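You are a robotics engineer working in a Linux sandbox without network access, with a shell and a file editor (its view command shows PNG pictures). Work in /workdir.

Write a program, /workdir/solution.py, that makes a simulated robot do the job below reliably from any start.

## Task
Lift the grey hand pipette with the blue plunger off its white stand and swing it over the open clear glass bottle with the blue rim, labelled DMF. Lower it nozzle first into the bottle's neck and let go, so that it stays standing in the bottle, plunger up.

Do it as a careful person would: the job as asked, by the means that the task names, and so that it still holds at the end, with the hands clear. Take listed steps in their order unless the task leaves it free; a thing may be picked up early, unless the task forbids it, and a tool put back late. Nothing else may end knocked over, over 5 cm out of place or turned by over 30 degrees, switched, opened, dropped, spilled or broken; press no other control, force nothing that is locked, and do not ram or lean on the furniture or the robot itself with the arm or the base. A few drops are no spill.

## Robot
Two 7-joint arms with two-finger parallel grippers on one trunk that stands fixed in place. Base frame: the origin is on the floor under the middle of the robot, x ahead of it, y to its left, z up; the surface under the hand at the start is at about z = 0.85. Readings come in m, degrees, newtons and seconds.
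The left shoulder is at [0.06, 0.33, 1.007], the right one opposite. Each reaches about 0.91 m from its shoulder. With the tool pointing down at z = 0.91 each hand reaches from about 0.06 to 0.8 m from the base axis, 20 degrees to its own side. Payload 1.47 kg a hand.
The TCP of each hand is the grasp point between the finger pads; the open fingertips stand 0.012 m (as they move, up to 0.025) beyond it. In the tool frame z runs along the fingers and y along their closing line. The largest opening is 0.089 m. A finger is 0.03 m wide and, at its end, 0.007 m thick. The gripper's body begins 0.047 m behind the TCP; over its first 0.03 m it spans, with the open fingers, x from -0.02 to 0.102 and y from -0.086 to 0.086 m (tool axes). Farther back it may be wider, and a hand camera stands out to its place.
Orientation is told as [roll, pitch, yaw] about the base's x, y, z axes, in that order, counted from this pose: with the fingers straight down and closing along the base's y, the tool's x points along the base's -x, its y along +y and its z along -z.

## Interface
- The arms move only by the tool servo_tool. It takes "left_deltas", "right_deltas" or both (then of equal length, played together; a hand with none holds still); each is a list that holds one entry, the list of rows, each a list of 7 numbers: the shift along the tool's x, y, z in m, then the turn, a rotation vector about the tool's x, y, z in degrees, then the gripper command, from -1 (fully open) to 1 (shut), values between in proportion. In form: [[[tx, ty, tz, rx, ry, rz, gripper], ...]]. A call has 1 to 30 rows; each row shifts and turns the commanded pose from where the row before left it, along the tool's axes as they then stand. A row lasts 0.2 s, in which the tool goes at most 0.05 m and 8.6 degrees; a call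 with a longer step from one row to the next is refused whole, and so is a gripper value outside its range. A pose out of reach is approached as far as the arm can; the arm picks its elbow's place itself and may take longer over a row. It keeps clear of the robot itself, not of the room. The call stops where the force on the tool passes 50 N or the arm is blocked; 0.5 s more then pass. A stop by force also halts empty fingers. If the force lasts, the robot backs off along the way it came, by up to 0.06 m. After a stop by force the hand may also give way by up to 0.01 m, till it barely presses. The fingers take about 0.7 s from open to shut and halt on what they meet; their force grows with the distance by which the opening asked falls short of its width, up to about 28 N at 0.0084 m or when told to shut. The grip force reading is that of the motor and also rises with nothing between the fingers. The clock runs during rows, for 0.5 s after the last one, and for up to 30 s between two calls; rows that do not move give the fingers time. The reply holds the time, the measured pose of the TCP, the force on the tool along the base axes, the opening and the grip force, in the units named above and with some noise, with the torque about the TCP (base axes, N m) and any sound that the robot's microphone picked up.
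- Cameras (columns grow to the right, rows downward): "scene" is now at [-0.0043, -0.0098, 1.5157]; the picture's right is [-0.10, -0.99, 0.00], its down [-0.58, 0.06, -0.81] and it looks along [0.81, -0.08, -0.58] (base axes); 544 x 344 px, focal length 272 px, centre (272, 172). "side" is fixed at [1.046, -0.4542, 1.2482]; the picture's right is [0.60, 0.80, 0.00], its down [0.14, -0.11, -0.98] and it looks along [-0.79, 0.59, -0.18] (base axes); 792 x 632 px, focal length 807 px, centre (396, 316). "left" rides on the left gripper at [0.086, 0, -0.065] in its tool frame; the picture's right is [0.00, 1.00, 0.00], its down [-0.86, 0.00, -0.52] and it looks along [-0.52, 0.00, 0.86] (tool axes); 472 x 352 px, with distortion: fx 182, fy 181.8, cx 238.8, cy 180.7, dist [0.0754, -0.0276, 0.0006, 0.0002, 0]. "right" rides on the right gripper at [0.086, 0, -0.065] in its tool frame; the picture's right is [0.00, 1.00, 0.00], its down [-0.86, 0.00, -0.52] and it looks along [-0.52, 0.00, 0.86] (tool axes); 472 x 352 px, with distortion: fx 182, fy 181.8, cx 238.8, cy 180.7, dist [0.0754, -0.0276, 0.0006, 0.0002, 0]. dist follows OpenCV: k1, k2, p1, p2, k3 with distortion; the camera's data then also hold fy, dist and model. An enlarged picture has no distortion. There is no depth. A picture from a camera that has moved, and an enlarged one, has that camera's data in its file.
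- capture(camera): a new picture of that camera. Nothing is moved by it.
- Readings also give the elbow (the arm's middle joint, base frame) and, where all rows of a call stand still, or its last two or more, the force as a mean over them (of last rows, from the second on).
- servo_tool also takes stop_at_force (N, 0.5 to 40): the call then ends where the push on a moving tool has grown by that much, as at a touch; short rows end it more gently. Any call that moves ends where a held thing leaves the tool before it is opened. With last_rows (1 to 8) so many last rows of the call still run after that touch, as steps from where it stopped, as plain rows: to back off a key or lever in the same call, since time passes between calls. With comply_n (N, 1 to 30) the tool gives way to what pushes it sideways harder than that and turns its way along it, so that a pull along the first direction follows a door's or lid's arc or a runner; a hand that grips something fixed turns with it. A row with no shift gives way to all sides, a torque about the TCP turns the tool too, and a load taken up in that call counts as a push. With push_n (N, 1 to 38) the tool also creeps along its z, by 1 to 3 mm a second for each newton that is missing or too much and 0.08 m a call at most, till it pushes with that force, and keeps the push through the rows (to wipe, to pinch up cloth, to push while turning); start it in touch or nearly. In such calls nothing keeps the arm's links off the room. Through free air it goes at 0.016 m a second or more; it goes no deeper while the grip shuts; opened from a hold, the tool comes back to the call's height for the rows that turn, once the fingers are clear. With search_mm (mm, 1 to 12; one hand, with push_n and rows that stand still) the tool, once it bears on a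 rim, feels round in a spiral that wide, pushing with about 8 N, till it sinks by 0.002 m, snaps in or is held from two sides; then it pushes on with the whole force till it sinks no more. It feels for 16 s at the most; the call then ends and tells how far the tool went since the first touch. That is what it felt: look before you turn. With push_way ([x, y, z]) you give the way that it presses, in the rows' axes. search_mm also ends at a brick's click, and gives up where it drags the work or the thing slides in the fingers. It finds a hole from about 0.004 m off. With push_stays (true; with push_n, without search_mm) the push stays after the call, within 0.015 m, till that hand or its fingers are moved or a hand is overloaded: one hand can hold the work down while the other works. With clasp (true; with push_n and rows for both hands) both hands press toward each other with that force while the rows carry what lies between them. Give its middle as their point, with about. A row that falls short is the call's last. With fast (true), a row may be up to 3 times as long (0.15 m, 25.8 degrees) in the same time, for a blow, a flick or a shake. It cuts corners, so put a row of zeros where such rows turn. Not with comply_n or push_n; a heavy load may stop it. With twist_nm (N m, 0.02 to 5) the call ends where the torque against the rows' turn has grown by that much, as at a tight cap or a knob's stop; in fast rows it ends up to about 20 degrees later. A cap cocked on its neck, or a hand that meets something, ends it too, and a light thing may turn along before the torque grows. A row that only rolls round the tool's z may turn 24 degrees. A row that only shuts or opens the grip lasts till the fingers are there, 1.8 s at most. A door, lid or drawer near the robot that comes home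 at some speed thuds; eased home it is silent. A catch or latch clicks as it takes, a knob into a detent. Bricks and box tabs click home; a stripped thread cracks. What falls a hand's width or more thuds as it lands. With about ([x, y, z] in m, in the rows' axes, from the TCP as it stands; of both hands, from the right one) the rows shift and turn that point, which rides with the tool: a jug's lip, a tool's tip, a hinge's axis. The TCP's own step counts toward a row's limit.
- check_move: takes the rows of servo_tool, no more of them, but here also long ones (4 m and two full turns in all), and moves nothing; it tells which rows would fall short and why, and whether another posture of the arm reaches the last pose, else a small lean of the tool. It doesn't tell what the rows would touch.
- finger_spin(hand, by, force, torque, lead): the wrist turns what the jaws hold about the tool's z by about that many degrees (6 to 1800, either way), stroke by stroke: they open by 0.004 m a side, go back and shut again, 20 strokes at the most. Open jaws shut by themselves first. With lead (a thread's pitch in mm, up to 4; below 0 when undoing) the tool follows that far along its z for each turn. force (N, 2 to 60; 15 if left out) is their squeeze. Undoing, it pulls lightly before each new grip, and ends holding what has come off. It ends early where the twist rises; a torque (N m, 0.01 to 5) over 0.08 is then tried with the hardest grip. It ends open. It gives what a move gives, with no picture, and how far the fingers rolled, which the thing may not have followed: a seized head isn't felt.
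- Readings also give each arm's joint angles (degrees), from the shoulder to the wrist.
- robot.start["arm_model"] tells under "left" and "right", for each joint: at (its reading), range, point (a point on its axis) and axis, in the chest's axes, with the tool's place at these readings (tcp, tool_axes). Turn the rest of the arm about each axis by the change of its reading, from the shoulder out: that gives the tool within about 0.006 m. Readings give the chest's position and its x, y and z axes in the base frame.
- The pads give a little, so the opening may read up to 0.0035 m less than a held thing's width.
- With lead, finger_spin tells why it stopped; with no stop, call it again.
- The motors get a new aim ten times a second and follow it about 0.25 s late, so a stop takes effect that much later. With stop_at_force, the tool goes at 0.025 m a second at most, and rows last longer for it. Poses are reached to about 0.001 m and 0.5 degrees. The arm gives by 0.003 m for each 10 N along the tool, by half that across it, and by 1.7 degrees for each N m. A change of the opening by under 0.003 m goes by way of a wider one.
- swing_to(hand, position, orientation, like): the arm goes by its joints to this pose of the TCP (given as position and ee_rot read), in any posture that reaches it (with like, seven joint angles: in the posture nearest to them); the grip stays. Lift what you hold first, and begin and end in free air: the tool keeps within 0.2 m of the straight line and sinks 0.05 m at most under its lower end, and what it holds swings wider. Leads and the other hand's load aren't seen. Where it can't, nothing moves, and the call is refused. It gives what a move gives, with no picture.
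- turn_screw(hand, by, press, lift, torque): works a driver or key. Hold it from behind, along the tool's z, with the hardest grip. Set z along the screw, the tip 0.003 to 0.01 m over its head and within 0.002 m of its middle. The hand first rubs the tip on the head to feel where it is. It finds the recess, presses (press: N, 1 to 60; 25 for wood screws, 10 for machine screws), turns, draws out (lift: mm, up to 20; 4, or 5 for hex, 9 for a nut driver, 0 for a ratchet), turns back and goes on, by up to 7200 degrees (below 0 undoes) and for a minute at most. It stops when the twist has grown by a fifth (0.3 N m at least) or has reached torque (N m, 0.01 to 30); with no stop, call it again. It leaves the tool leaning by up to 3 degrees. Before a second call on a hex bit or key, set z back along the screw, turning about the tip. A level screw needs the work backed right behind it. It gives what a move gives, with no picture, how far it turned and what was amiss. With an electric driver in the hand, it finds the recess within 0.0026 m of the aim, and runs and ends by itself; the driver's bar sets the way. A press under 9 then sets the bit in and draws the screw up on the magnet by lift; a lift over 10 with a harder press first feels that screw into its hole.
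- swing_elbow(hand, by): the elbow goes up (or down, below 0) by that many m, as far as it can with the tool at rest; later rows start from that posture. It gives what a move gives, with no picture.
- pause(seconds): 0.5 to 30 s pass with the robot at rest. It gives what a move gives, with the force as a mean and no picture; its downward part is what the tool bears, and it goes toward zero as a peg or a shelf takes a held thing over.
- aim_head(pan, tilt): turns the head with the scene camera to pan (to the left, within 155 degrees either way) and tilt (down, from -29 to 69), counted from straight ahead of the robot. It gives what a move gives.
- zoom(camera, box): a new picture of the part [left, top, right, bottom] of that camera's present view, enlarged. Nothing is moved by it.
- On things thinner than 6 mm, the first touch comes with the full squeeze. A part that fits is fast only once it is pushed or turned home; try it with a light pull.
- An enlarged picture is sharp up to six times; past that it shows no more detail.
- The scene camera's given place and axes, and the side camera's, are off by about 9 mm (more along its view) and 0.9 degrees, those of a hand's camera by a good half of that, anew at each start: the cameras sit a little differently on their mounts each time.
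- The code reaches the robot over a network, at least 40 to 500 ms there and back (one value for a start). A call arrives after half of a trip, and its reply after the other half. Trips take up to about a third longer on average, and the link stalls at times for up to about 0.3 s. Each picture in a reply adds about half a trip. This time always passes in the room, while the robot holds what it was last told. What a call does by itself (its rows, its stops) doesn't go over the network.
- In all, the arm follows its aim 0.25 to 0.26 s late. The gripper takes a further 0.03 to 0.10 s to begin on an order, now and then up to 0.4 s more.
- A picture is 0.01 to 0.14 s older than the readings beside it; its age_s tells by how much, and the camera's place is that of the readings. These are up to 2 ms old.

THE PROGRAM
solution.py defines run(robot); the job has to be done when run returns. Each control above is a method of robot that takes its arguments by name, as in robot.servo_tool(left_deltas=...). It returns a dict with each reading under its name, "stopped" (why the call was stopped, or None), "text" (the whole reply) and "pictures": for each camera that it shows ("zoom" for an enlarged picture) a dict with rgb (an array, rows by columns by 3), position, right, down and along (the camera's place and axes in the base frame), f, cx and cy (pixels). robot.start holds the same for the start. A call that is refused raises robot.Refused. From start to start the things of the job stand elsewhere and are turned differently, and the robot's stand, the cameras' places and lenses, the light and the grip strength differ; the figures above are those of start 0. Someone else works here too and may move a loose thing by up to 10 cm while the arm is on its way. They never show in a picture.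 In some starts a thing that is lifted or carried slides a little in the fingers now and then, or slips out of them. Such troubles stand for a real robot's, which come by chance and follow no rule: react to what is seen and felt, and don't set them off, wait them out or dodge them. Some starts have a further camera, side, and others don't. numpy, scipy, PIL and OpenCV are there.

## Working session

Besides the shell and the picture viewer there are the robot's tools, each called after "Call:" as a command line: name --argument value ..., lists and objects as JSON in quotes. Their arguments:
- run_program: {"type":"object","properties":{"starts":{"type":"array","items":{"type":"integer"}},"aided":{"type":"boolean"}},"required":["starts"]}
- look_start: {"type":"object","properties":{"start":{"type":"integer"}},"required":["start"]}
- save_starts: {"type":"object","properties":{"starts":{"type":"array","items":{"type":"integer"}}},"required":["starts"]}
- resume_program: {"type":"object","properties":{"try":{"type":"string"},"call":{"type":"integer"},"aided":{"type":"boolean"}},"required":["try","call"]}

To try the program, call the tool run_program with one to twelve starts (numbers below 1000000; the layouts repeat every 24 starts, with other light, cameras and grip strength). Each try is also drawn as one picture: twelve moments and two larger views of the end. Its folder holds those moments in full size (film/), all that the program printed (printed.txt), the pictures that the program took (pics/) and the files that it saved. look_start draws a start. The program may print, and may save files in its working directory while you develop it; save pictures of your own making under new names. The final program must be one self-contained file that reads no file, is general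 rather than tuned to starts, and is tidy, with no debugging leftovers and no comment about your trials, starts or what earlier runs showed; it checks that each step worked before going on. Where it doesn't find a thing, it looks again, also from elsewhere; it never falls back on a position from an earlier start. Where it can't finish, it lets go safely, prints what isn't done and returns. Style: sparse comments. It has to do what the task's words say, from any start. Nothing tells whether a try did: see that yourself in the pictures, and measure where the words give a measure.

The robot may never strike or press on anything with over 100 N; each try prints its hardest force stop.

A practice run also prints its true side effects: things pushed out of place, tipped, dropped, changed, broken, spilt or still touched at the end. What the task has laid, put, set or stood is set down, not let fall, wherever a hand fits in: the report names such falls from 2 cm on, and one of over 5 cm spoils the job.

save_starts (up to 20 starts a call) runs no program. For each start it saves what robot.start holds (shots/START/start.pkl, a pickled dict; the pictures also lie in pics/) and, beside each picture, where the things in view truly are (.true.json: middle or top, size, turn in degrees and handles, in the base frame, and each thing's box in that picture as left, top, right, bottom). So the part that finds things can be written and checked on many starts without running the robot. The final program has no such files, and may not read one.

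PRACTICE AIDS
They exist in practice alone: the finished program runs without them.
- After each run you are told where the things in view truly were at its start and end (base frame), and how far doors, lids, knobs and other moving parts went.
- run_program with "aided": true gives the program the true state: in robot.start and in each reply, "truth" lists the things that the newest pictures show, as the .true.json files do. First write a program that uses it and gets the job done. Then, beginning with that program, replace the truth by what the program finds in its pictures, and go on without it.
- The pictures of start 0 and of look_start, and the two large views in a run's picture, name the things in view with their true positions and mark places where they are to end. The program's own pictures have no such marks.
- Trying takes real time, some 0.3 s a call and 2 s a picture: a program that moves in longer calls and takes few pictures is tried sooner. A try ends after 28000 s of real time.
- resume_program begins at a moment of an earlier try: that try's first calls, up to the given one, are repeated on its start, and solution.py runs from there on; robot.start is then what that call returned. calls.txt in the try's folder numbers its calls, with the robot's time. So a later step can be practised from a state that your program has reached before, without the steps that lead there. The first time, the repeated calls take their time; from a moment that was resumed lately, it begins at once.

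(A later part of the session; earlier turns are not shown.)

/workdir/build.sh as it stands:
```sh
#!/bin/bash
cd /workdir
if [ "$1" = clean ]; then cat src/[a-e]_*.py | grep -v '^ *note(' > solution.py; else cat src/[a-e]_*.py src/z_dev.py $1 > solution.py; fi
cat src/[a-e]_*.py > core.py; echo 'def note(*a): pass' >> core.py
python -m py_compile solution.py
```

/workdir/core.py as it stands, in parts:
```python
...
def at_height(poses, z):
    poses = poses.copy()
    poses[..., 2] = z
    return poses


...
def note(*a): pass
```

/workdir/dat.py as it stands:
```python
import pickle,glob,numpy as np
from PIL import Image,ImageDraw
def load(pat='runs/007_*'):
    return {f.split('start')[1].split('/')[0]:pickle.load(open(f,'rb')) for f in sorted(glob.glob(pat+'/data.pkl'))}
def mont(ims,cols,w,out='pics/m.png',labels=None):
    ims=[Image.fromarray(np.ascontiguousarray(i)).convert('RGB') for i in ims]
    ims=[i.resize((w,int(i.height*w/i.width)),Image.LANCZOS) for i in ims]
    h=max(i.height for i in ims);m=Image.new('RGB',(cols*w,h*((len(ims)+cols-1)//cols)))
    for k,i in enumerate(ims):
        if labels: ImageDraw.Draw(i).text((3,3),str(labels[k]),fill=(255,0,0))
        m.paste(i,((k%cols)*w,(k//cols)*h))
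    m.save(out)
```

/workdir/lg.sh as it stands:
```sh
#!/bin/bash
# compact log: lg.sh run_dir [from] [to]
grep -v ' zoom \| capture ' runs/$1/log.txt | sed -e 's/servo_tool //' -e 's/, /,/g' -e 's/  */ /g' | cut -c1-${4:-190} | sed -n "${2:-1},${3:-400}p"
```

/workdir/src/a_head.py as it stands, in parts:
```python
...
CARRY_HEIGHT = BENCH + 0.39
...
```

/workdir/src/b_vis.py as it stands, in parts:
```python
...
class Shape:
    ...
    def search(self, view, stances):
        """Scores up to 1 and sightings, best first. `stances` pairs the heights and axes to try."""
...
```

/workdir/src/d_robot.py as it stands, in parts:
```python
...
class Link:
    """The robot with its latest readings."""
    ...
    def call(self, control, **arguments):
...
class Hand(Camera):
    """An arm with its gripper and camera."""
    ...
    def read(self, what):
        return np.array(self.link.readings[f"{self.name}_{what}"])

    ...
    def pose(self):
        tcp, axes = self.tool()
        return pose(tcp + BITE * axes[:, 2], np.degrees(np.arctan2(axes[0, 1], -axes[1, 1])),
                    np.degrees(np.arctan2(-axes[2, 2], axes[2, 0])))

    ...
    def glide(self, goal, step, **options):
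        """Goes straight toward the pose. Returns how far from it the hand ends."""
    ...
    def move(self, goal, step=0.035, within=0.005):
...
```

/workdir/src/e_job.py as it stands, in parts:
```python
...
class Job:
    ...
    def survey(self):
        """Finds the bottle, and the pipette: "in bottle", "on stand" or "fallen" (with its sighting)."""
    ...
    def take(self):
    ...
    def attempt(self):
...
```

Call:
run_program --starts '[25,28,29,31,32,34]'

```text
start 25: the program ran to its end; ended at 536 s after 275 calls; force stops 0; side effects: none; picture: runs/012_start25/film.png
truly, at the start (base frame, m): hand pipette middle [0.5, -0.07, 0.985], turned -90.0 degrees; glass bottle middle [0.561, 0.291, 0.921], turned 88.0 degrees; pipette plunger middle [0.5, -0.07, 1.096], slid to -0.0 (shut 0.0, open 0.014); pipette stand middle [0.5, -0.07, 0.959], turned -90.0 degrees
truly, at the end (base frame, m): hand pipette middle [0.653, 0.064, 0.861], turned -130.0 degrees; glass bottle middle [0.561, 0.291, 0.921], turned 88.0 degrees; pipette stand middle [0.497, -0.07, 0.959], turned -93.0 degrees; glass vial middle [0.67, 0.189, 0.943], turned -77.0 degrees; sample pot cap middle [0.631, 0.137, 0.901], turned -91.0 degrees; glass vial middle [0.67, 0.205, 0.943], turned -64.0 degrees; glass vial middle [0.67, 0.221, 0.943], turned -101.0 degrees; pipette plunger middle [0.579, 0.145, 0.869], slid to -0.0 (shut 0.0, open 0.014); glass vial middle [0.67, 0.237, 0.943], turned -88.0 degrees; glass vial middle [0.67, 0.253, 0.943], turned -75.0 degrees; glass vial middle [0.67, 0.27, 0.943], turned -62.0 degrees; used pipette tip middle [0.567, 0.193, 0.853], turned -160.0 degrees; glass vial middle [0.691, 0.237, 0.943], turned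 -85.0 degrees; sample pot middle [0.631, 0.137, 0.877], turned -91.0 degrees; glass vial middle [0.691, 0.253, 0.943], turned -72.0 degrees; glass vial middle [0.67, 0.286, 0.943], turned -99.0 degrees
truly, parts that move: pipette plunger slides from 0 (shut) to 14 (open) mm: -0 at the start, -0 to -0 on the way, -0 at the end; tip drawer slides from 0 (shut) to 380 (open) mm: 0 at the start, 0 to 0 on the way, 0 at the end
Setback: the pipette slipped out of the fingers.
Setback: something is in the way of the fallen pipette.
Setback: something is in the way of the fallen pipette.
Setback: something is in the way of the fallen pipette.
Setback: something is in the way of the fallen pipette.
Setback: something is in the way of the fallen pipette.
Setback: something is in the way of the fallen pipette.
Setback: something is in the way of the fallen pipette.
Setback: something is in the way of the fallen pipette.
Setback: something is in the way of the fallen pipette.
Not done: the pipette does not stand in the bottle.

start 28: the program ran to its end; ended at 228 s after 224 calls; force stops 0; side effects: loose tip was pushed out of place; picture: runs/012_start28/film.png
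truly, at the start (base frame, m): hand pipette middle [0.55, -0.12, 0.985], turned -90.0 degrees; glass bottle middle [0.659, -0.132, 0.921], turned -2.0 degrees; pipette plunger middle [0.55, -0.12, 1.096], slid to -0.0 (shut 0.0, open 0.014); pipette stand middle [0.55, -0.12, 0.959], turned -90.0 degrees
truly, at the end (base frame, m): hand pipette middle [0.622, 0.123, 0.861], turned 32.0 degrees; glass bottle middle [0.659, -0.132, 0.921], turned -2.0 degrees; pipette plunger middle [0.57, 0.22, 0.869], slid to -0.0 (shut 0.0, open 0.014); pipette stand middle [0.55, -0.121, 0.959], turned -89.0 degrees; sample pot cap middle [0.679, 0.06, 0.901], turned -93.0 degrees
truly, parts that move: pipette plunger slides from 0 (shut) to 14 (open) mm: -0 at the start, -0 to -0 on the way, -0 at the end; tip drawer slides from 0 (shut) to 380 (open) mm: 0 at the start, 0 to 0 on the way, 0 at the end
Setback: dropped on purpose.
Setback: the fallen pipette is not where it was.
Setback: the fallen pipette is not where it was.
Setback: the fallen pipette is not where it was.
Setback: the fallen pipette is not where it was.
Setback: the fallen pipette is not where it was.
Setback: the fallen pipette is not where it was.
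Setback: the fallen pipette is not where it was.
Setback: the fallen pipette is not where it was.
Setback: the fallen pipette is not where it was.
Not done: the pipette does not stand in the bottle.

start 29: the program ran to its end; ended at 544 s after 282 calls; force stops 0; side effects: sample pot was pushed out of place; hand pipette was dropped, not set down; picture: runs/012_start29/film.png
truly, at the start (base frame, m): hand pipette middle [0.5, -0.17, 0.985], turned -90.0 degrees; glass bottle middle [0.613, -0.086, 0.921], turned 88.0 degrees; pipette plunger middle [0.5, -0.17, 1.096], slid to -0.0 (shut 0.0, open 0.014); glass vial middle [0.67, 0.089, 0.943], turned -77.0 degrees; sample pot cap middle [0.619, 0.004, 0.901], turned -90.0 degrees; glass vial middle [0.67, 0.105, 0.943], turned -64.0 degrees; glass vial middle [0.67, 0.121, 0.943], turned -101.0 degrees; glass vial middle [0.67, 0.137, 0.943], turned -88.0 degrees; glass vial middle [0.67, 0.154, 0.943], turned -75.0 degrees; used pipette tip middle [0.567, 0.093, 0.853], turned -160.0 degrees; glass vial middle [0.67, 0.17, 0.943], turned -62.0 degrees; glass vial middle [0.67, 0.186, 0.943], turned -99.0 degrees; pipette stand middle [0.5, -0.17, 0.959], turned -90.0 degrees; glass vial middle [0.67, 0.202, 0.943], turned -86.0 degrees; glass vial middle [0.691, 0.137, 0.943], turned -85.0 degrees; glass vial middle [0.691, 0.154, 0.943], turned -72.0 degrees
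truly, at the end (base frame, m): hand pipette middle [0.648, 0.026, 0.861], turned -100.0 degrees; glass bottle middle [0.613, -0.086, 0.921], turned 88.0 degrees; glass vial middle [0.666, 0.101, 0.943], turned -75.0 degrees; glass vial middle [0.666, 0.117, 0.943], turned -67.0 degrees; glass vial middle [0.667, 0.133, 0.943], turned -104.0 degrees; glass vial middle [0.668, 0.149, 0.943], turned -91.0 degrees; glass vial middle [0.669, 0.165, 0.943], turned -78.0 degrees; glass vial middle [0.67, 0.181, 0.943], turned -65.0 degrees; glass vial middle [0.67, 0.198, 0.943], turned -102.0 degrees; glass vial middle [0.688, 0.148, 0.943], turned -88.0 degrees; glass vial middle [0.671, 0.214, 0.943], turned -89.0 degrees; glass vial middle [0.689, 0.164, 0.943], turned -75.0 degrees; glass vial middle [0.69, 0.18, 0.943], turned -112.0 degrees; glass vial middle [0.672, 0.23, 0.943], turned -76.0 degrees; glass vial middle [0.691, 0.197, 0.943], turned -99.0 degrees; glass vial middle [0.673, 0.246, 0.943], turned -113.0 degrees
truly, parts that move: pipette plunger slides from 0 (shut) to 14 (open) mm: -0 at the start, -0 to -0 on the way, -0 at the end; tip drawer slides from 0 (shut) to 380 (open) mm: 0 at the start, 0 to 0 on the way, 0 at the end
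Setback: dropped on purpose.
Setback: something is in the way of the fallen pipette.
Setback: something is in the way of the fallen pipette.
Setback: something is in the way of the fallen pipette.
Setback: something is in the way of the fallen pipette.
Setback: something is in the way of the fallen pipette.
Setback: something is in the way of the fallen pipette.
Setback: something is in the way of the fallen pipette.
Setback: something is in the way of the fallen pipette.
Setback: something is in the way of the fallen pipette.
Not done: the pipette does not stand in the bottle.

start 31: the program ran to its end; ended at 310 s after 395 calls; force stops 0; side effects: none; picture: runs/012_start31/film.png
truly, at the start (base frame, m): hand pipette middle [0.55, -0.17, 0.985], turned -90.0 degrees; glass bottle middle [0.605, 0.191, 0.921], turned -2.0 degrees; pipette plunger middle [0.55, -0.17, 1.096], slid to -0.0 (shut 0.0, open 0.014)
truly, at the end (base frame, m): hand pipette middle [0.685, 0.272, 0.861], turned -6.0 degrees; glass bottle middle [0.605, 0.194, 0.921], turned -4.0 degrees; glass vial middle [0.72, 0.105, 0.943], turned -64.0 degrees; glass vial middle [0.72, 0.089, 0.943], turned -77.0 degrees; glass vial middle [0.72, 0.121, 0.943], turned -101.0 degrees; glass vial middle [0.72, 0.137, 0.943], turned -88.0 degrees; glass vial middle [0.72, 0.153, 0.943], turned -75.0 degrees; glass vial middle [0.72, 0.17, 0.943], turned -62.0 degrees; sample pot cap middle [0.669, 0.004, 0.901], turned -90.0 degrees; glass vial middle [0.72, 0.186, 0.943], turned -99.0 degrees; glass vial middle [0.72, 0.202, 0.943], turned -86.0 degrees
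truly, parts that move: pipette plunger slides from 0 (shut) to 14 (open) mm: -0 at the start, -0 to -0 on the way, -0 at the end; tip drawer slides from 0 (shut) to 380 (open) mm: 0 at the start, 0 to 0 on the way, 0 at the end
Setback: dropped on purpose.
Setback: the fallen pipette is not where it was.
Setback: the fallen pipette is not where it was.
Setback: the fallen pipette is not where it was.
Setback: the fallen pipette is not where it was.
Setback: the fallen pipette is not where it was.
Setback: the fallen pipette is not where it was.
Setback: the fallen pipette is not where it was.
Setback: the fallen pipette is not where it was.
Setback: the fallen pipette is not where it was.
Not done: the pipette does not stand in the bottle.

start 32: the program ran to its end; ended at 252 s after 285 calls; force stops 0; side effects: none; picture: runs/012_start32/film.png
truly, at the start (base frame, m): hand pipette middle [0.55, -0.12, 0.985], turned -90.0 degrees; glass bottle middle [0.784, 0.007, 0.921], turned 44.0 degrees; pipette plunger middle [0.55, -0.12, 1.096], slid to -0.0 (shut 0.0, open 0.014)
truly, at the end (base frame, m): hand pipette middle [0.657, -0.012, 0.861], turned 161.0 degrees; glass bottle middle [0.784, 0.007, 0.921], turned 44.0 degrees; sample pot cap middle [0.661, 0.059, 0.901], turned -87.0 degrees; pipette stand middle [0.55, -0.12, 0.959], turned -90.0 degrees; glass vial middle [0.72, 0.139, 0.943], turned -77.0 degrees; glass vial middle [0.72, 0.155, 0.943], turned -64.0 degrees; glass vial middle [0.72, 0.171, 0.943], turned -101.0 degrees; glass vial middle [0.72, 0.187, 0.943], turned -88.0 degrees; glass vial middle [0.72, 0.203, 0.943], turned -75.0 degrees
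truly, parts that move: pipette plunger slides from 0 (shut) to 14 (open) mm: -0 at the start, -0 to -0 on the way, -0 at the end; tip drawer slides from 0 (shut) to 380 (open) mm: 0 at the start, 0 to 0 on the way, 0 at the end
Setback: dropped on purpose.
Setback: the fallen pipette is out of reach.
Setback: the fallen pipette is out of reach.
Setback: the fallen pipette is out of reach.
Setback: the fallen pipette is out of reach.
Setback: the fallen pipette is out of reach.
Setback: the fallen pipette is out of reach.
Setback: the fallen pipette is out of reach.
Setback: the fallen pipette is out of reach.
Setback: the fallen pipette is out of reach.
Not done: the pipette does not stand in the bottle.

start 34: the program ran to its end; ended at 249 s after 214 calls; force stops 0; side effects: hand pipette was dropped, not set down; picture: runs/012_start34/film.png
truly, at the start (base frame, m): hand pipette middle [0.55, -0.12, 0.985], turned -90.0 degrees; glass bottle middle [0.748, -0.001, 0.921], turned 99.0 degrees; pipette plunger middle [0.55, -0.12, 1.096], slid to -0.0 (shut 0.0, open 0.014); pipette stand middle [0.55, -0.12, 0.959], turned -90.0 degrees; tube cap middle [0.7, -0.416, 0.964], turned 175.0 degrees; tube cap middle [0.7, -0.458, 0.964], turned 175.0 degrees; sample pot cap middle [0.669, 0.054, 0.901], turned -90.0 degrees; sample tube middle [0.7, -0.416, 0.91], turned 175.0 degrees; tube cap middle [0.7, -0.5, 0.964], turned 175.0 degrees
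truly, at the end (base frame, m): hand pipette middle [0.451, -0.221, 0.861], turned 176.0 degrees; glass bottle middle [0.748, -0.001, 0.921], turned 99.0 degrees; pipette stand middle [0.55, -0.119, 0.959], turned -90.0 degrees; pipette plunger middle [0.441, -0.33, 0.869], slid to -0.0 (shut 0.0, open 0.014)
truly, parts that move: pipette plunger slides from 0 (shut) to 14 (open) mm: -0 at the start, -0 to -0 on the way, -0 at the end; tip drawer slides from 0 (shut) to 380 (open) mm: 0 at the start, 0 to 0 on the way, 0 at the end
Setback: the pipette slipped out of the fingers.
Setback: dropped on purpose.
Setback: the fallen pipette is not where it was.
Setback: the fallen pipette is not where it was.
Setback: the fallen pipette is not where it was.
Setback: the fallen pipette is not where it was.
Setback: the fallen pipette is not where it was.
Setback: the fallen pipette is not where it was.
Setback: the fallen pipette is not where it was.
Setback: the fallen pipette is not where it was.
Not done: the pipette does not stand in the bottle.
```

```bash
cd /workdir && ./lg.sh 012_start25 | grep -B3 -A3 'slipped' | cut -c1-200; ./lg.sh 012_start34 | grep -B3 -A2 'slipped' | cut -c1-200; for s in 25 29; do echo == $s; ./lg.sh 012_start$s | grep 'hold number\|stopped in\|find left False 97' | cut -c1-150 | head -12; done; for s in 28 31 32 34; do echo == $s; ./lg.sh 012_start$s | sed -n '/DROP/,$p' | grep '#' | grep -v 'True\|False 1 ' | cut -c1-130| head -18; done
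```

```text
 # hold 15.281 0.039 0.001
30 t=32.9 l [0.4332,-0.0696,1.0479] [0.6,74.9,-179.4] q[72,-1,-6,128,-92,62,125] F[0.4,0.6,-0.7] w0.0205 23.2 
31 t=35.0 l [0.4346,-0.0693,1.2428] [-0.4,75.3,179.6] q[77,-10,-9,111,-80,67,96] F[-1.5,0.0,0.5] w0.0002 3.3 heard=thud
 # SETBACK the pipette slipped out of the fingers
32 t=36.4 l [0.4346,-0.0694,1.2425] [-0.5,75.3,179.5] q[77,-10,-9,111,-80,67,96] F[-0.1,0.0,-0.2] w0.045 0.1 heard=thud
33 t=42.4 swing_to l [0.28,0.45,1.2824] [-0.1,0.0,0.1] q[-133,39,150,85,-24,128,-173] F[1.2,-0.3,-0.2] w0.045 0.0 
34 t=43.5 aim_head {'pan': 0,'tilt': 38}
29 t=34.4 l [0.4835,-0.12,1.0478] [-1.3,74.8,178.5] q[17,16,51,114,-100,70,121] F[-0.1,-0.6,-0.7] w0.0208 28.0 
30 t=36.5 l [0.4848,-0.1186,1.2369] [0.6,74.8,-179.2] q[14,5,52,98,-82,65,95] F[-0.6,0.2,0.6] w0.0002 22.6 stopped in row 8 (left hand): the held thing left the tool; the commanded pose is n
 TEXT clock: 36.5 | left_position: [0.4848,-0.1186,1.2369] | left_ee_rot: [0.6,74.8,-179.2] | left_contact_force: [-0.6,0.2,0.6] | left_mean force: [-0.42,0.8,1.43] | left_torque: [0.0,0.0,0
 # SETBACK the pipette slipped out of the fingers
31 t=37.9 l [0.4848,-0.1186,1.2359] [0.5,74.8,-179.3] q[14,5,52,98,-82,65,95] F[0.0,0.2,0.3] w0.0443 0.1 
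32 t=43.9 swing_to l [0.2801,0.4503,1.2818] [0.0,-0.2,0.1] q[54,-42,-31,84,-27,130,-168] F[0.1,-0.3,-0.1] w0.0447 0.0 
== 25
 # find left False 97 0.75 [0.5995 0.1226 0.864 ] [-0.6703 0.7379 0.0788] 1.0
 # hold number 0 [ 0.6183 0.102 1.13 132.2536 100.483 ]
 # find left False 97 0.744 [0.5986 0.1226 0.8666] [-0.6703 0.7369 0.0877] 0.988
53 t=78.8 l [0.6161,0.1057,0.933] [0.2,-9.9,-47.6] q[7,21,15,99,-1,52,154] F[-0.3,0.8,0.7] w0.045 0.3 stopped in row 23 (left hand): the force on the 
 # find left False 97 0.748 [0.5992 0.1229 0.8641] [-0.6701 0.7377 0.0829] 1.0
 # hold number 1 [ 0.626 0.0934 1.13 132.251 100.2466]
 # find left False 97 0.754 [0.5985 0.1226 0.8663] [-0.6699 0.737 0.0896] 0.988
80 t=138.6 l [0.6219,0.0955,0.9331] [0.0,-9.8,-47.7] q[8,23,16,96,-2,53,156] F[-1.0,0.2,2.3] w0.0445 0.0 stopped in row 23 (left hand): the force on t
 # find left False 97 0.741 [0.5992 0.1226 0.8645] [-0.6701 0.7379 0.0806] 1.0
 # hold number 3 [ 0.6361 0.082 1.01 -47.7538 94.6221]
 # find left False 97 0.591 [0.598 0.1233 0.8662] [-0.6702 0.7383 0.0759] 0.812
107 t=189.8 l [0.636,0.0837,0.9301] [-0.1,-4.3,132.5] q[52,45,-47,70,29,81,-39] F[0.2,0.1,1.7] w0.0447 0.3 stopped in row 11 (left hand): the force on
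== 29
 # find left False 97 0.674 [0.7265 0.0049 0.8651] [ 0.9605 -0.2667 0.0794] 0.9
 # hold number 2 [ 0.6736 0.0196 1.01 -15.5171 85.4435]
 # find left False 97 0.841 [0.725 0.0054 0.8666] [ 0.9586 -0.2663 0.1006] 0.975
57 t=88.0 l [0.6699,0.019,0.927] [0.2,5.7,164.5] q[36,43,-14,65,10,68,7] F[0.0,-0.9,0.0] w0.0448 0.0 stopped in row 11 (left hand): the force on the t
 # hold number 4 [ 0.6729 0.0199 1.13 -15.6622 55.4439]
87 t=146.3 r [0.664,0.02,0.9403] [0.0,37.8,164.4] q[66,37,-38,90,-14,36,64] F[-0.8,-0.6,0.9] w0.0448 0.0 stopped in row 21 (right hand): the force on 
 # find left False 97 0.674 [0.7263 0.0049 0.8653] [ 0.9605 -0.2664 0.0799] 0.9
 # hold number 2 [ 0.6735 0.0195 1.01 -15.5015 85.4176]
 # find left False 97 0.85 [0.725 0.0058 0.8666] [ 0.9586 -0.2668 0.0994] 0.988
114 t=199.3 l [0.6719,0.0168,0.9234] [0.1,5.7,164.3] q[36,44,-15,64,10,68,7] F[0.4,-0.6,0.2] w0.0447 0.0 stopped in row 12 (left hand): the force on t
 # find left False 97 0.677 [0.7266 0.005 0.8652] [ 0.9605 -0.267 0.0785] 0.9
 # hold number 8 [ 0.6978 0.013 1.13 -15.5333 55.497 ]
== 28
 # DROP at [ 0.4959 -0.1197 1.1304 -18.11 14.7998]
 # SETBACK dropped on purpose
 # find scene False 96 0.843 [0.5951 0.1867 0.8755] [-0.4658 0.8825 0.0655] 1.0
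 # pick left [ 25. 25. 25. 25. -1000. 25. 25. 25. -1000. 25. 25. 25. -1000. 25.]
 # pick left [ 25. 25. 25. 25. -1000. 25. 25. 25. -1000. 25. 25. 25. -1000. 25.]
 # pick left [ 25. 25. 25. 25. -1000. 25. 25. 25. -1000. 25. 25. 16. -1000. 25.]
 # pick right [-1000. -1000. -1000. -1000. -1000. -1000. -1000. -1000. -1000. -1000. -1000. -1000. -1000. -1000.]
 # pick right [-1000. -1000. -1000. -1000. -1000. -1000. -1000. -1000. -1000. -1000. -1000. -1000. -1000. -1000.]
 # pick right [-1000. -1000. -1000. -1000. -1000. -1000. -1000. -1000. -1000. -1000. -1000. -1000. -1000. -1000.]
 # calibrate 1.0 [-0.2295 0.322 0.0223]
 # SETBACK the fallen pipette is not where it was
 # find scene False 96 0.844 [0.5951 0.1867 0.8755] [-0.465 0.883 0.064] 1.0
 # pick left [ 25. 25. 25. 25. -1000. 25. 25. 25. -1000. 25. 25. 25. -1000. 25.]
 # pick left [ 25. 25. 25. 25. -1000. 25. 25. 25. -1000. 25. 25. 25. -1000. 25.]
 # pick left [ 25. 25. 25. 25. -1000. 25. 25. 25. -1000. 25. 25. 16. -1000. 25.]
 # pick right [-1000. -1000. -1000. -1000. -1000. -1000. -1000. -1000. -1000. -1000. -1000. -1000. -1000. -1000.]
 # pick right [-1000. -1000. -1000. -1000. -1000. -1000. -1000. -1000. -1000. -1000. -1000. -1000. -1000. -1000.]
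 # pick right [-1000. -1000. -1000. -1000. -1000. -1000. -1000. -1000. -1000. -1000. -1000. -1000. -1000. -1000.]
== 31
 # DROP at [ 0.5774 0.0973 1.2389 0.1189 15.7994]
 # SETBACK dropped on purpose
 # find scene False 96 0.289 [0.6075 0.1825 0.9683] [ 0.9254 -0.1526 0.347 ] 0.362
 # find scene False 96 0.283 [0.5883 0.1629 0.9765] [0.6435 0.3061 0.7016] 0.375
 # find scene False 96 0.295 [0.6148 0.1685 0.9664] [0.0284 0.3974 0.9172] 0.4
 # find scene False 96 0.281 [0.5823 0.1732 0.9918] [ 0.9637 -0.0324 0.265 ] 0.388
 # find scene False 96 0.289 [0.5997 0.1794 0.9759] [ 0.9508 -0.0802 0.2992] 0.438
 # find scene False 96 0.289 [0.5788 0.1717 0.9951] [0.9686 0.0083 0.2485] 0.362
 # find scene False 96 0.283 [0.6398 0.1724 0.9365] [0.4354 0.4095 0.8017] 0.45
 # find left False 96 0.278 [0.6298 0.1881 0.9672] [-0.1063 -0.4076 0.9069] 0.362
 # find left False 96 0.283 [0.626 0.19 0.9706] [-0.1184 -0.3827 0.9163] 0.375
 # find left False 96 0.28 [0.6303 0.1878 0.9669] [-0.1069 -0.4033 0.9088] 0.388
 # find right False 96 0.884 [0.6658 0.1945 0.8646] [-0.2745 -0.9578 0.0856] 0.838
 # pick left [-23. -21. -13. 12. 11. -16. -20. 7. -5. -25. -6. 12. 12. -9.]
 # pick left [-23. -21. -13. 12. 11. -16. -20. 7. -5. -25. -6. 12. 12. -9.]
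 # pick left [-23. -21. -13. 12. 11. -16. -20. 7. -5. -25. -6. 12. 12. -9.]
 # pick right [-1000. -1000. -1000. -1000. -1000. -1000. -1000. -1000. -1000. -1000. -1000. -1000. -1000. -1000.]
 # pick right [-1000. -1000. -1000. -1000. -1000. -1000. -1000. -1000. -1000. -1000. -1000. -1000. -1000. -1000.]
== 32
 # DROP at [ 0.635 -0.0589 1.239 -0.0035 15.1 ]
 # SETBACK dropped on purpose
 # find scene False 96 0.299 [0.9333 0.0027 0.876 ] [0.2846 0.5708 0.7702] 0.388
 # find scene False 96 0.301 [0.8925 0.0277 0.9035] [ 0.2687 -0.5193 0.8112] 0.425
 # find scene False 96 0.307 [0.8972 0.0046 0.9007] [0.1366 0.449 0.883 ] 0.35
 # find scene False 96 0.303 [1.0433 0.0041 0.8178] [-0.9201 0.3914 -0.0128] 0.463
 # find scene False 96 0.297 [1.0459 0.004 0.8161] [-0.927 0.375 -0.0091] 0.438
 # find left False 96 0.772 [0.6956 0.054 0.8628] [0.4312 0.9008 0.0511] 0.875
 # pick left [-1000. -1000. -1000. -1000. -1000. -1000. -1000. -1000. -1000. -1000. -1000. -1000. -1000. -1000.]
 # pick left [-1000. -1000. -1000. -1000. -1000. -1000. -1000. -1000. -1000. -1000. -1000. -1000. -1000. -1000.]
 # pick left [-1000. -1000. -1000. -1000. -1000. -1000. -1000. -1000. -1000. -1000. -1000. -1000. -1000. -1000.]
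 # pick right [-1000. -1000. -1000. -1000. -40. -1000. -1000. -1000. -45. -1000. -8. -8. -33. -1000.]
 # pick right [-1000. -1000. -1000. -1000. -45. -1000. -1000. -1000. -45. -1000. -8. -8. -37. -1000.]
 # pick right [-1000. -1000. -1000. -1000. -30. -1000. -1000. -1000. -45. -1000. -27. -8. -33. -1000.]
 # find left False 97 0.407 [0.6943 0.0607 0.8603] [0.358 0.9193 0.1636] 0.85
 # pick left [-1000. -1000. -1000. -1000. -1000. -1000. -1000. -1000. -1000. -1000. -1000. -1000. -1000. -1000.]
 # SETBACK the fallen pipette is out of reach
 # find scene False 96 0.304 [0.9328 0.0028 0.8762] [0.2701 0.5623 0.7816] 0.475
== 34
 # DROP at [ 0.4961 -0.1192 1.2201 -0.6133 14.7997]
 # SETBACK dropped on purpose
 # find scene False 96 0.329 [ 0.7541 -0.0085 0.989 ] [0.5443 0.48 0.688 ] 0.45
 # find scene False 96 0.335 [ 0.7501 -0.0089 0.9916] [0.5803 0.4847 0.6545] 0.463
 # find scene False 96 0.329 [ 0.7314 -0.0079 1.0049] [0.7456 0.438 0.5022] 0.412
 # find scene False 96 0.344 [ 0.8158 -0.0061 0.9458] [0.497 0.427 0.7554] 0.35
 # find scene False 96 0.714 [ 0.4528 -0.2976 0.8746] [-0.0938 -0.9924 0.0801] 0.963
 # pick left [-1000. -1000. -1000. -1000. -8. -1000. -1000. -1000. -17. -1000. -68. 23. 0. -1000.]
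 # pick left [-1000. -1000. -1000. -1000. -19. -1000. -1000. -1000. -28. -1000. 21. 23. -11. -1000.]
 # pick left [-1000. -1000. -1000. -1000. -5. -1000. -1000. -1000. -14. -1000. -65. 23. 4. -1000.]
 # pick right [25. 25. 25. 25. 9. 25. 25. 25. 11. 25. 25. 23. 7. 25.]
 # pick right [25. 25. 25. 25. 9. 25. 25. 25. 11. 25. 25. 23. 7. 25.]
 # pick right [25. 25. 25. 25. 9. 10. 25. 25. 11. -1. 25. 23. 7. 22.]
 # calibrate 1.0 [ 2.5355 -3.6621 -1.1255]
 # SETBACK the fallen pipette is not where it was
 # find scene False 96 0.331 [ 0.7568 -0.0087 0.9872] [0.4521 0.4852 0.7484] 0.5
 # find scene False 96 0.344 [ 0.7567 -0.0088 0.9872] [0.4493 0.4876 0.7486] 0.512
 # find scene False 96 0.332 [0.8341 0.0144 0.9411] [-0.2069 -0.6519 0.7295] 0.412
```

```bash
cd /workdir && python - <<'E'
import glob,re,numpy as np,json
from PIL import Image
from dat import mont
ims=[];L=[]
for s in (25,29,32,31):
    lines=open(f'runs/012_start{s}/log.txt').read().split('\n')
    k=next(i for i,l in enumerate(lines) if re.search(r'find (left|right) False 9[67] 0\.[4-9]',l))
    n=int(lines[k-1].split()[0])
    fs=sorted(glob.glob(f'runs/012_start{s}/pics/*.png'))
    print(s,n,len(fs),fs[:3])
    for m in (n-1,n):
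        f=[f for f in fs if int(f.split('/')[-1].split('_')[0])==m]
        if f: ims.append(np.array(Image.open(f[0]).convert('RGB')));L.append(f'{s} {m} {ims[-1].shape}')
mont(ims,4,400,labels=L)
E
```

```text
25 45 128 ['runs/012_start25/pics/000_left.png', 'runs/012_start25/pics/000_right.png', 'runs/012_start25/pics/000_scene.png']
29 49 132 ['runs/012_start29/pics/000_left.png', 'runs/012_start29/pics/000_right.png', 'runs/012_start29/pics/000_scene.png']
32 61 224 ['runs/012_start32/pics/000_left.png', 'runs/012_start32/pics/000_right.png', 'runs/012_start32/pics/000_scene.png']
31 70 336 ['runs/012_start31/pics/000_left.png', 'runs/012_start31/pics/000_right.png', 'runs/012_start31/pics/000_scene.png']
```

View /workdir/pics/m.png

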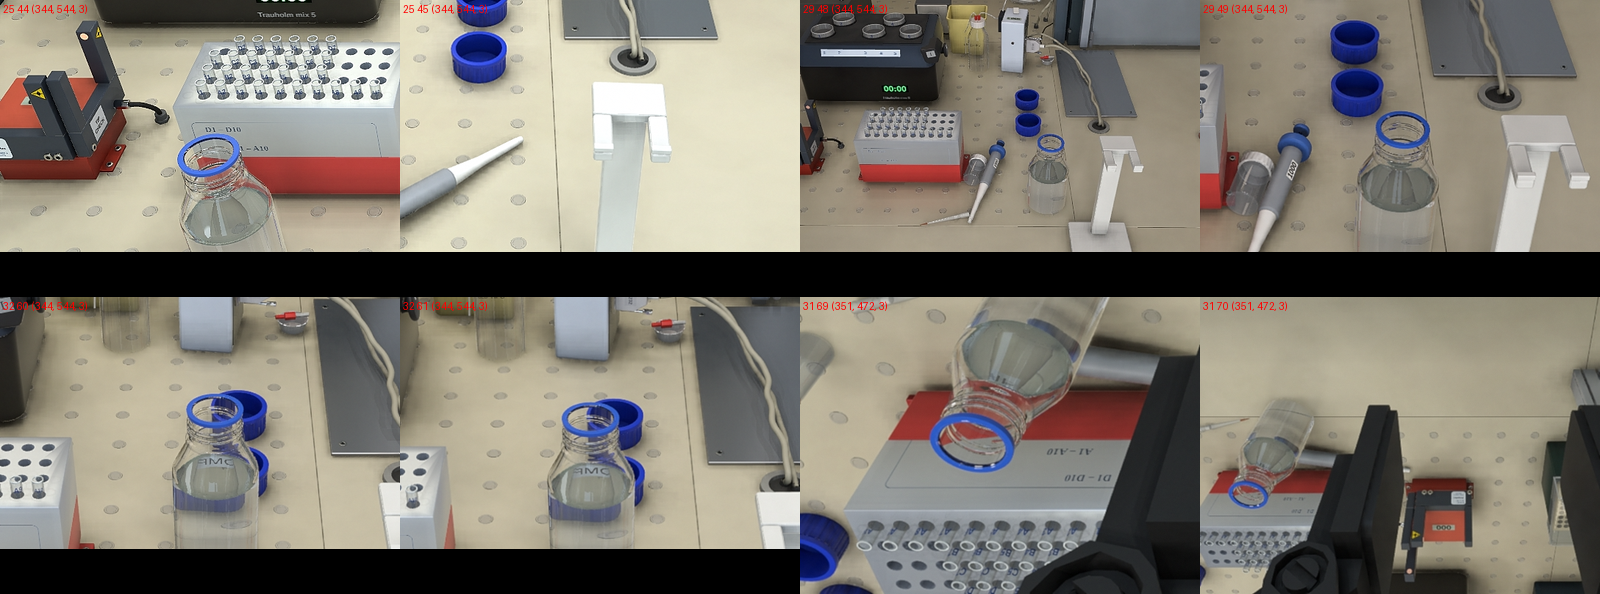

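```bash
cd /workdir && sed -n 26,34p runs/012_start25/calls.txt | cut -c1-200; cat > src/y_level.py <<'E'

def run(robot):
    r0 = robot.start
    import pickle
    note(list(r0.keys()))
    class H(Hand):
        def __init__(s, link):
            s.link, s.name, s.side, s.command = link, "left", 1, 1.0
    link = Link(robot); h = H(link)
    p = h.pose(); p[4] = -8; p[2] += 0.02
    h.glide(p, 0.035)
    h.glide(at_height(p, CARRY_HEIGHT), 0.035)
    link.call("capture", camera="left")
    p = h.pose(); p[1] += 0.15; p[0] += 0.05
    h.glide(p, 0.035)
    link.call("capture", camera="left")
E
./build.sh src/y_level.py
```

```text
26 28.1 s zoom
27 29.5 s servo_tool
28 30.7 s servo_tool
29 30.8 s zoom
30 32.9 s servo_tool
31 35.0 s servo_tool
32 36.4 s servo_tool
33 42.4 s swing_to
34 43.5 s aim_head
```

Call:
resume_program --try "012_start25" --call 30

```text
start 25: the program ran to its end; ended at 39 s after 5 calls; force stops 0; side effects: hand pipette is still touched; picture: runs/013_start25/film.png
truly, at the start (base frame, m): hand pipette middle [0.5, -0.07, 0.985], turned -90.0 degrees; glass bottle middle [0.561, 0.291, 0.921], turned 88.0 degrees; pipette plunger middle [0.5, -0.07, 1.096], slid to -0.0 (shut 0.0, open 0.014); pipette stand middle [0.5, -0.07, 0.959], turned -90.0 degrees
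truly, at the end (base frame, m): hand pipette middle [0.513, 0.08, 1.203], turned -84.0 degrees; glass bottle middle [0.561, 0.291, 0.921], turned 88.0 degrees; pipette plunger middle [0.469, 0.079, 1.304], slid to -0.0 (shut 0.0, open 0.014); pipette stand middle [0.499, -0.069, 0.959], turned -91.0 degrees; sample pot cap middle [0.619, 0.104, 0.901], turned -90.0 degrees; glass vial middle [0.67, 0.189, 0.943], turned -77.0 degrees; glass vial middle [0.67, 0.205, 0.943], turned -64.0 degrees; glass vial middle [0.67, 0.221, 0.943], turned -101.0 degrees; glass vial middle [0.67, 0.237, 0.943], turned -88.0 degrees; sample pot middle [0.619, 0.104, 0.877], turned -90.0 degrees; glass vial middle [0.67, 0.253, 0.943], turned -75.0 degrees; glass vial middle [0.691, 0.237, 0.943], turned -85.0 degrees; glass vial middle [0.67, 0.27, 0.943], turned -62.0 degrees; glass vial middle [0.691, 0.253, 0.943], turned -72.0 degrees; used pipette tip middle [0.567, 0.193, 0.853], turned -160.0 degrees; glass vial middle [0.67, 0.286, 0.943], turned -99.0 degrees
truly, parts that move: pipette plunger slides from 0 (shut) to 14 (open) mm: -0 at the start, -0 to -0 on the way, -0 at the end; tip drawer slides from 0 (shut) to 380 (open) mm: 0 at the start, 0 to 0 on the way, 0 at the end
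```

```bash
cd /workdir && cat runs/013_start25/log.txt | cut -c1-400; ls runs/013_start25/pics; python - <<'E'
import glob,numpy as np
from PIL import Image
from dat import mont
fs=sorted(glob.glob('runs/013_start25/pics/*left.png'))[-2:]+sorted(glob.glob('runs/013_start25/film/*'))[-6:]
mont([np.array(Image.open(f).convert('RGB')) for f in fs],4,400,labels=[f.split('/')[-1] for f in fs])
E
```

```text
   # ['stopped', 'text', 'clock', 'left_position', 'left_ee_rot', 'left_contact_force', 'left_mean force', 'left_torque', 'left_grip_width', 'left_finger_force', 'left_joint angles', 'left_elbow', 'right_position', 'right_ee_rot', 'right_contact_force', 'right_mean force', 'right_torque', 'right_grip_width', 'right_finger_force', 'right_joint angles', 'right_elbow', "left joints allow a turn about
1 t=34.6 servo_tool l [0.4327, -0.069, 1.062] [-178.2, 82.0, 1.7] q[74, 7, -3, 132, -110, 83, 141] F[0.1, -0.1, -1.2] w0.0204 22.8 
2 t=36.8 servo_tool l [0.4321, -0.0717, 1.239] [179.5, 81.9, -0.6] q[79, -8, -8, 122, -107, 76, 117] F[0.1, 0.4, -1.0] w0.0204 22.6 
3 t=None capture {'camera': 'left'}
4 t=38.9 servo_tool l [0.4846, 0.0797, 1.2413] [179.8, 81.9, 0.2] q[70, -30, -18, 139, -120, 64, 117] F[0.0, -0.7, -0.9] w0.0204 22.9 
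5 t=None capture {'camera': 'left'}
039_left.json
039_left.png
042_left.json
042_left.png
```

View /workdir/pics/m.png

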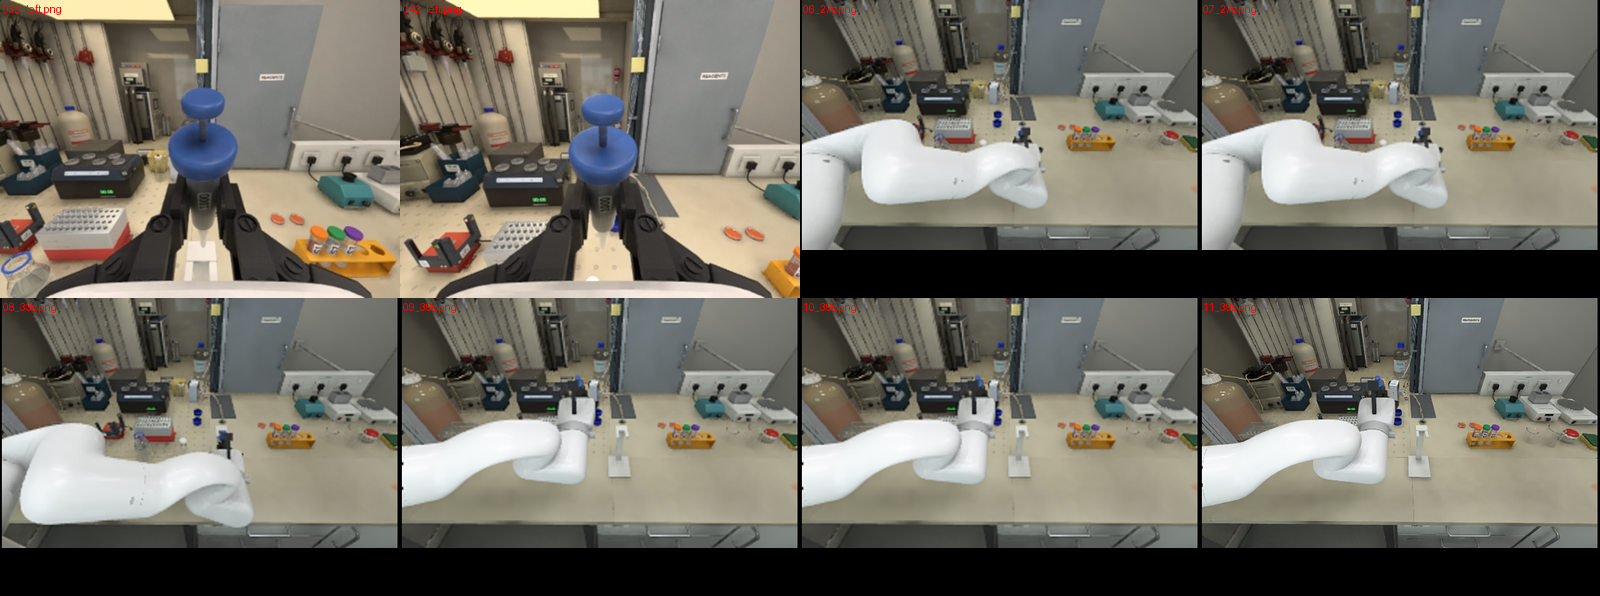

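```bash
cd /workdir && cat > src/y_level.py <<'E'

def run(robot):
    class H(Hand):
        def __init__(s, link):
            s.link, s.name, s.side, s.command = link, "left", 1, 1.0
    link = Link(robot); h = H(link)
    p = h.pose()
    h.glide(at_height(p, CARRY_HEIGHT), 0.035)
    link.call("capture", camera="left")
E
./build.sh src/y_level.py
```

```text
(no output)
```

Call:
resume_program --try "012_start25" --call 30

```text
start 25: the program ran to its end; ended at 35 s after 2 calls; force stops 0; side effects: hand pipette is still touched; picture: runs/014_start25/film.png
truly, at the start (base frame, m): hand pipette middle [0.5, -0.07, 0.985], turned -90.0 degrees; glass bottle middle [0.561, 0.291, 0.921], turned 88.0 degrees; pipette plunger middle [0.5, -0.07, 1.096], slid to -0.0 (shut 0.0, open 0.014); pipette stand middle [0.5, -0.07, 0.959], turned -90.0 degrees
truly, at the end (base frame, m): hand pipette middle [0.447, -0.069, 1.199], turned -90.0 degrees; glass bottle middle [0.561, 0.291, 0.921], turned 88.0 degrees; pipette plunger middle [0.446, -0.069, 1.309], slid to -0.0 (shut 0.0, open 0.014); pipette stand middle [0.499, -0.069, 0.959], turned -91.0 degrees; sample pot cap middle [0.619, 0.104, 0.901], turned -90.0 degrees; sample pot middle [0.619, 0.104, 0.877], turned -90.0 degrees
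truly, parts that move: pipette plunger slides from 0 (shut) to 14 (open) mm: -0 at the start, -0 to -0 on the way, -0 at the end; tip drawer slides from 0 (shut) to 380 (open) mm: 0 at the start, 0 to 0 on the way, 0 at the end
```

```bash
cd /workdir && cat > src/y_stop.py <<'E'

def run(robot):
    j = Job(robot)
    try:
        j.attempt()
    except Setback as e:
        print(e)
E
./build.sh src/y_stop.py
```

```text
(no output)
```

Call:
run_program --starts '[25,34,1014]'

```text
start 25: the program ran to its end; ended at 36 s after 31 calls; force stops 0; side effects: none; picture: runs/015_start25/film.png
truly, at the start (base frame, m): hand pipette middle [0.5, -0.07, 0.985], turned -90.0 degrees; glass bottle middle [0.561, 0.291, 0.921], turned 88.0 degrees; pipette plunger middle [0.5, -0.07, 1.096], slid to -0.0 (shut 0.0, open 0.014); pipette stand middle [0.5, -0.07, 0.959], turned -90.0 degrees
truly, at the end (base frame, m): hand pipette middle [0.298, -0.122, 0.861], turned -2.0 degrees; glass bottle middle [0.561, 0.291, 0.921], turned 88.0 degrees; pipette stand middle [0.501, -0.07, 0.959], turned -90.0 degrees; sample pot cap middle [0.619, 0.104, 0.901], turned -90.0 degrees; pipette plunger middle [0.307, -0.232, 0.869], slid to -0.0 (shut 0.0, open 0.014); sample pot middle [0.619, 0.104, 0.877], turned -90.0 degrees
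truly, parts that move: pipette plunger slides from 0 (shut) to 14 (open) mm: -0 at the start, -0 to -0 on the way, -0 at the end; tip drawer slides from 0 (shut) to 380 (open) mm: 0 at the start, 0 to 0 on the way, 0 at the end
the pipette slipped out of the fingers

start 34: the program ran to its end; ended at 36 s after 30 calls; force stops 0; side effects: none; picture: runs/015_start34/film.png
truly, at the start (base frame, m): hand pipette middle [0.55, -0.12, 0.985], turned -90.0 degrees; glass bottle middle [0.748, -0.001, 0.921], turned 99.0 degrees; pipette plunger middle [0.55, -0.12, 1.096], slid to -0.0 (shut 0.0, open 0.014); pipette stand middle [0.55, -0.12, 0.959], turned -90.0 degrees; tube cap middle [0.7, -0.416, 0.964], turned 175.0 degrees; tube cap middle [0.7, -0.458, 0.964], turned 175.0 degrees; sample pot cap middle [0.669, 0.054, 0.901], turned -90.0 degrees; sample tube middle [0.7, -0.416, 0.91], turned 175.0 degrees; tube cap middle [0.7, -0.5, 0.964], turned 175.0 degrees
truly, at the end (base frame, m): hand pipette middle [0.456, -0.123, 0.866], turned -94.0 degrees; glass bottle middle [0.748, -0.001, 0.921], turned 99.0 degrees; pipette stand middle [0.55, -0.12, 0.959], turned -90.0 degrees; pipette plunger middle [0.346, -0.125, 0.867], slid to -0.0 (shut 0.0, open 0.014); sample pot cap middle [0.669, 0.054, 0.901], turned -90.0 degrees; sample pot middle [0.669, 0.054, 0.877], turned -90.0 degrees
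truly, parts that move: pipette plunger slides from 0 (shut) to 14 (open) mm: -0 at the start, -0 to -0 on the way, -0 at the end; tip drawer slides from 0 (shut) to 380 (open) mm: 0 at the start, 0 to 0 on the way, 0 at the end
the pipette slipped out of the fingers

start 1014: the program ran to its end; ended at 63 s after 48 calls; force stops 0; side effects: none; picture: runs/015_start1014/film.png
truly, at the start (base frame, m): hand pipette middle [0.55, -0.07, 0.985], turned -90.0 degrees; glass bottle middle [0.738, -0.039, 0.921], turned 91.0 degrees; pipette plunger middle [0.55, -0.07, 1.096], slid to -0.0 (shut 0.0, open 0.014); pipette stand middle [0.55, -0.07, 0.959], turned -90.0 degrees
truly, at the end (base frame, m): hand pipette middle [0.732, -0.037, 0.944], turned -108.0 degrees; glass bottle middle [0.738, -0.039, 0.921], turned 91.0 degrees; pipette plunger middle [0.757, -0.048, 1.051], slid to -0.0 (shut 0.0, open 0.014); sample pot cap middle [0.669, 0.104, 0.901], turned -90.0 degrees; glass vial middle [0.72, 0.189, 0.943], turned -77.0 degrees; pipette stand middle [0.55, -0.07, 0.959], turned -90.0 degrees; glass vial middle [0.72, 0.205, 0.943], turned -64.0 degrees; glass vial middle [0.72, 0.221, 0.943], turned -101.0 degrees; glass vial middle [0.72, 0.237, 0.943], turned -88.0 degrees; sample pot middle [0.669, 0.104, 0.877], turned -90.0 degrees; glass vial middle [0.741, 0.237, 0.943], turned -85.0 degrees; glass vial middle [0.72, 0.253, 0.943], turned -75.0 degrees; glass vial middle [0.741, 0.253, 0.943], turned -72.0 degrees; glass vial middle [0.72, 0.27, 0.943], turned -62.0 degrees; vial rack middle [0.751, 0.265, 0.93], turned -90.0 degrees; glass vial middle [0.72, 0.286, 0.943], turned -99.0 degrees
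truly, parts that move: pipette plunger slides from 0 (shut) to 14 (open) mm: -0 at the start, -0 to -0 on the way, -0 at the end; tip drawer slides from 0 (shut) to 380 (open) mm: 0 at the start, 0 to 0 on the way, 0 at the end
```

```bash
cd /workdir && for s in 25 34; do ./lg.sh 015_start$s | tail -4 | cut -c1-200; done; cat > src/y_stop.py <<'E'

_fr = fetch_route
def fetch_route(stand, facing, yaw):
    r = _fr(stand, facing, yaw)
    if np.ndim(yaw) == 0:
        r[-1][4] = -10
    return r
_mv = Hand.move
def mv(self, goal, *a, **k):
    if goal[4] == -10:
        self.glide(pose(self.pose()[:3] + [-0.005, 0, 0.01], goal[3], -10), 0.035)
    _mv(self, goal, *a, **k)
Hand.move = mv

def run(robot):
    j = Job(robot)
    try:
        j.survey(); j.take()
        j.link.call("capture", camera=j.hand.name)
        p = j.hand.pose(); p[1] += 0.15; p[0] += 0.1
        j.hand.move(p)
    except Setback as e:
        print(e)
    j.link.call("capture", camera=j.hand.name)
E
./build.sh src/y_stop.py
```

```text
30 t=33.1 l [0.4337,-0.0705,1.0463] [-0.4,74.8,179.7] q[72,0,-5,128,-92,62,125] F[0.6,-0.4,-1.7] w0.0207 22.8 
31 t=35.6 l [0.4358,-0.069,1.2436] [-0.4,75.1,179.8] q[77,-10,-9,111,-80,67,96] F[0.4,0.2,-0.5] w0.0 16.6 stopped in row 8 (left hand): the held thing left the tool; the commanded pose is no
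 TEXT clock: 35.6 | left_position: [0.4358,-0.069,1.2436] | left_ee_rot: [-0.4,75.1,179.8] | left_contact_force: [0.4,0.2,-0.5] | left_mean force: [0.04,0.31,0.09] | left_torque: [0.0,0.01,0
 # SETBACK the pipette slipped out of the fingers
29 t=34.3 l [0.4845,-0.1198,1.0463] [-0.1,75.2,-180.0] q[18,17,51,114,-100,70,121] F[0.6,0.6,-0.8] w0.0208 27.9 
30 t=36.4 l [0.4864,-0.1182,1.2307] [0.4,75.1,-179.5] q[14,5,52,99,-83,64,96] F[-0.6,0.8,1.4] w0.0002 22.6 stopped in row 7 (left hand): the held thing left the tool; the commanded pose is n
 TEXT clock: 36.4 | left_position: [0.4864,-0.1182,1.2307] | left_ee_rot: [0.4,75.1,-179.5] | left_contact_force: [-0.6,0.8,1.4] | left_torque: [0.0,0.02,0.0] | left_grip_width: 0.0002 | lef
 # SETBACK the pipette slipped out of the fingers
```

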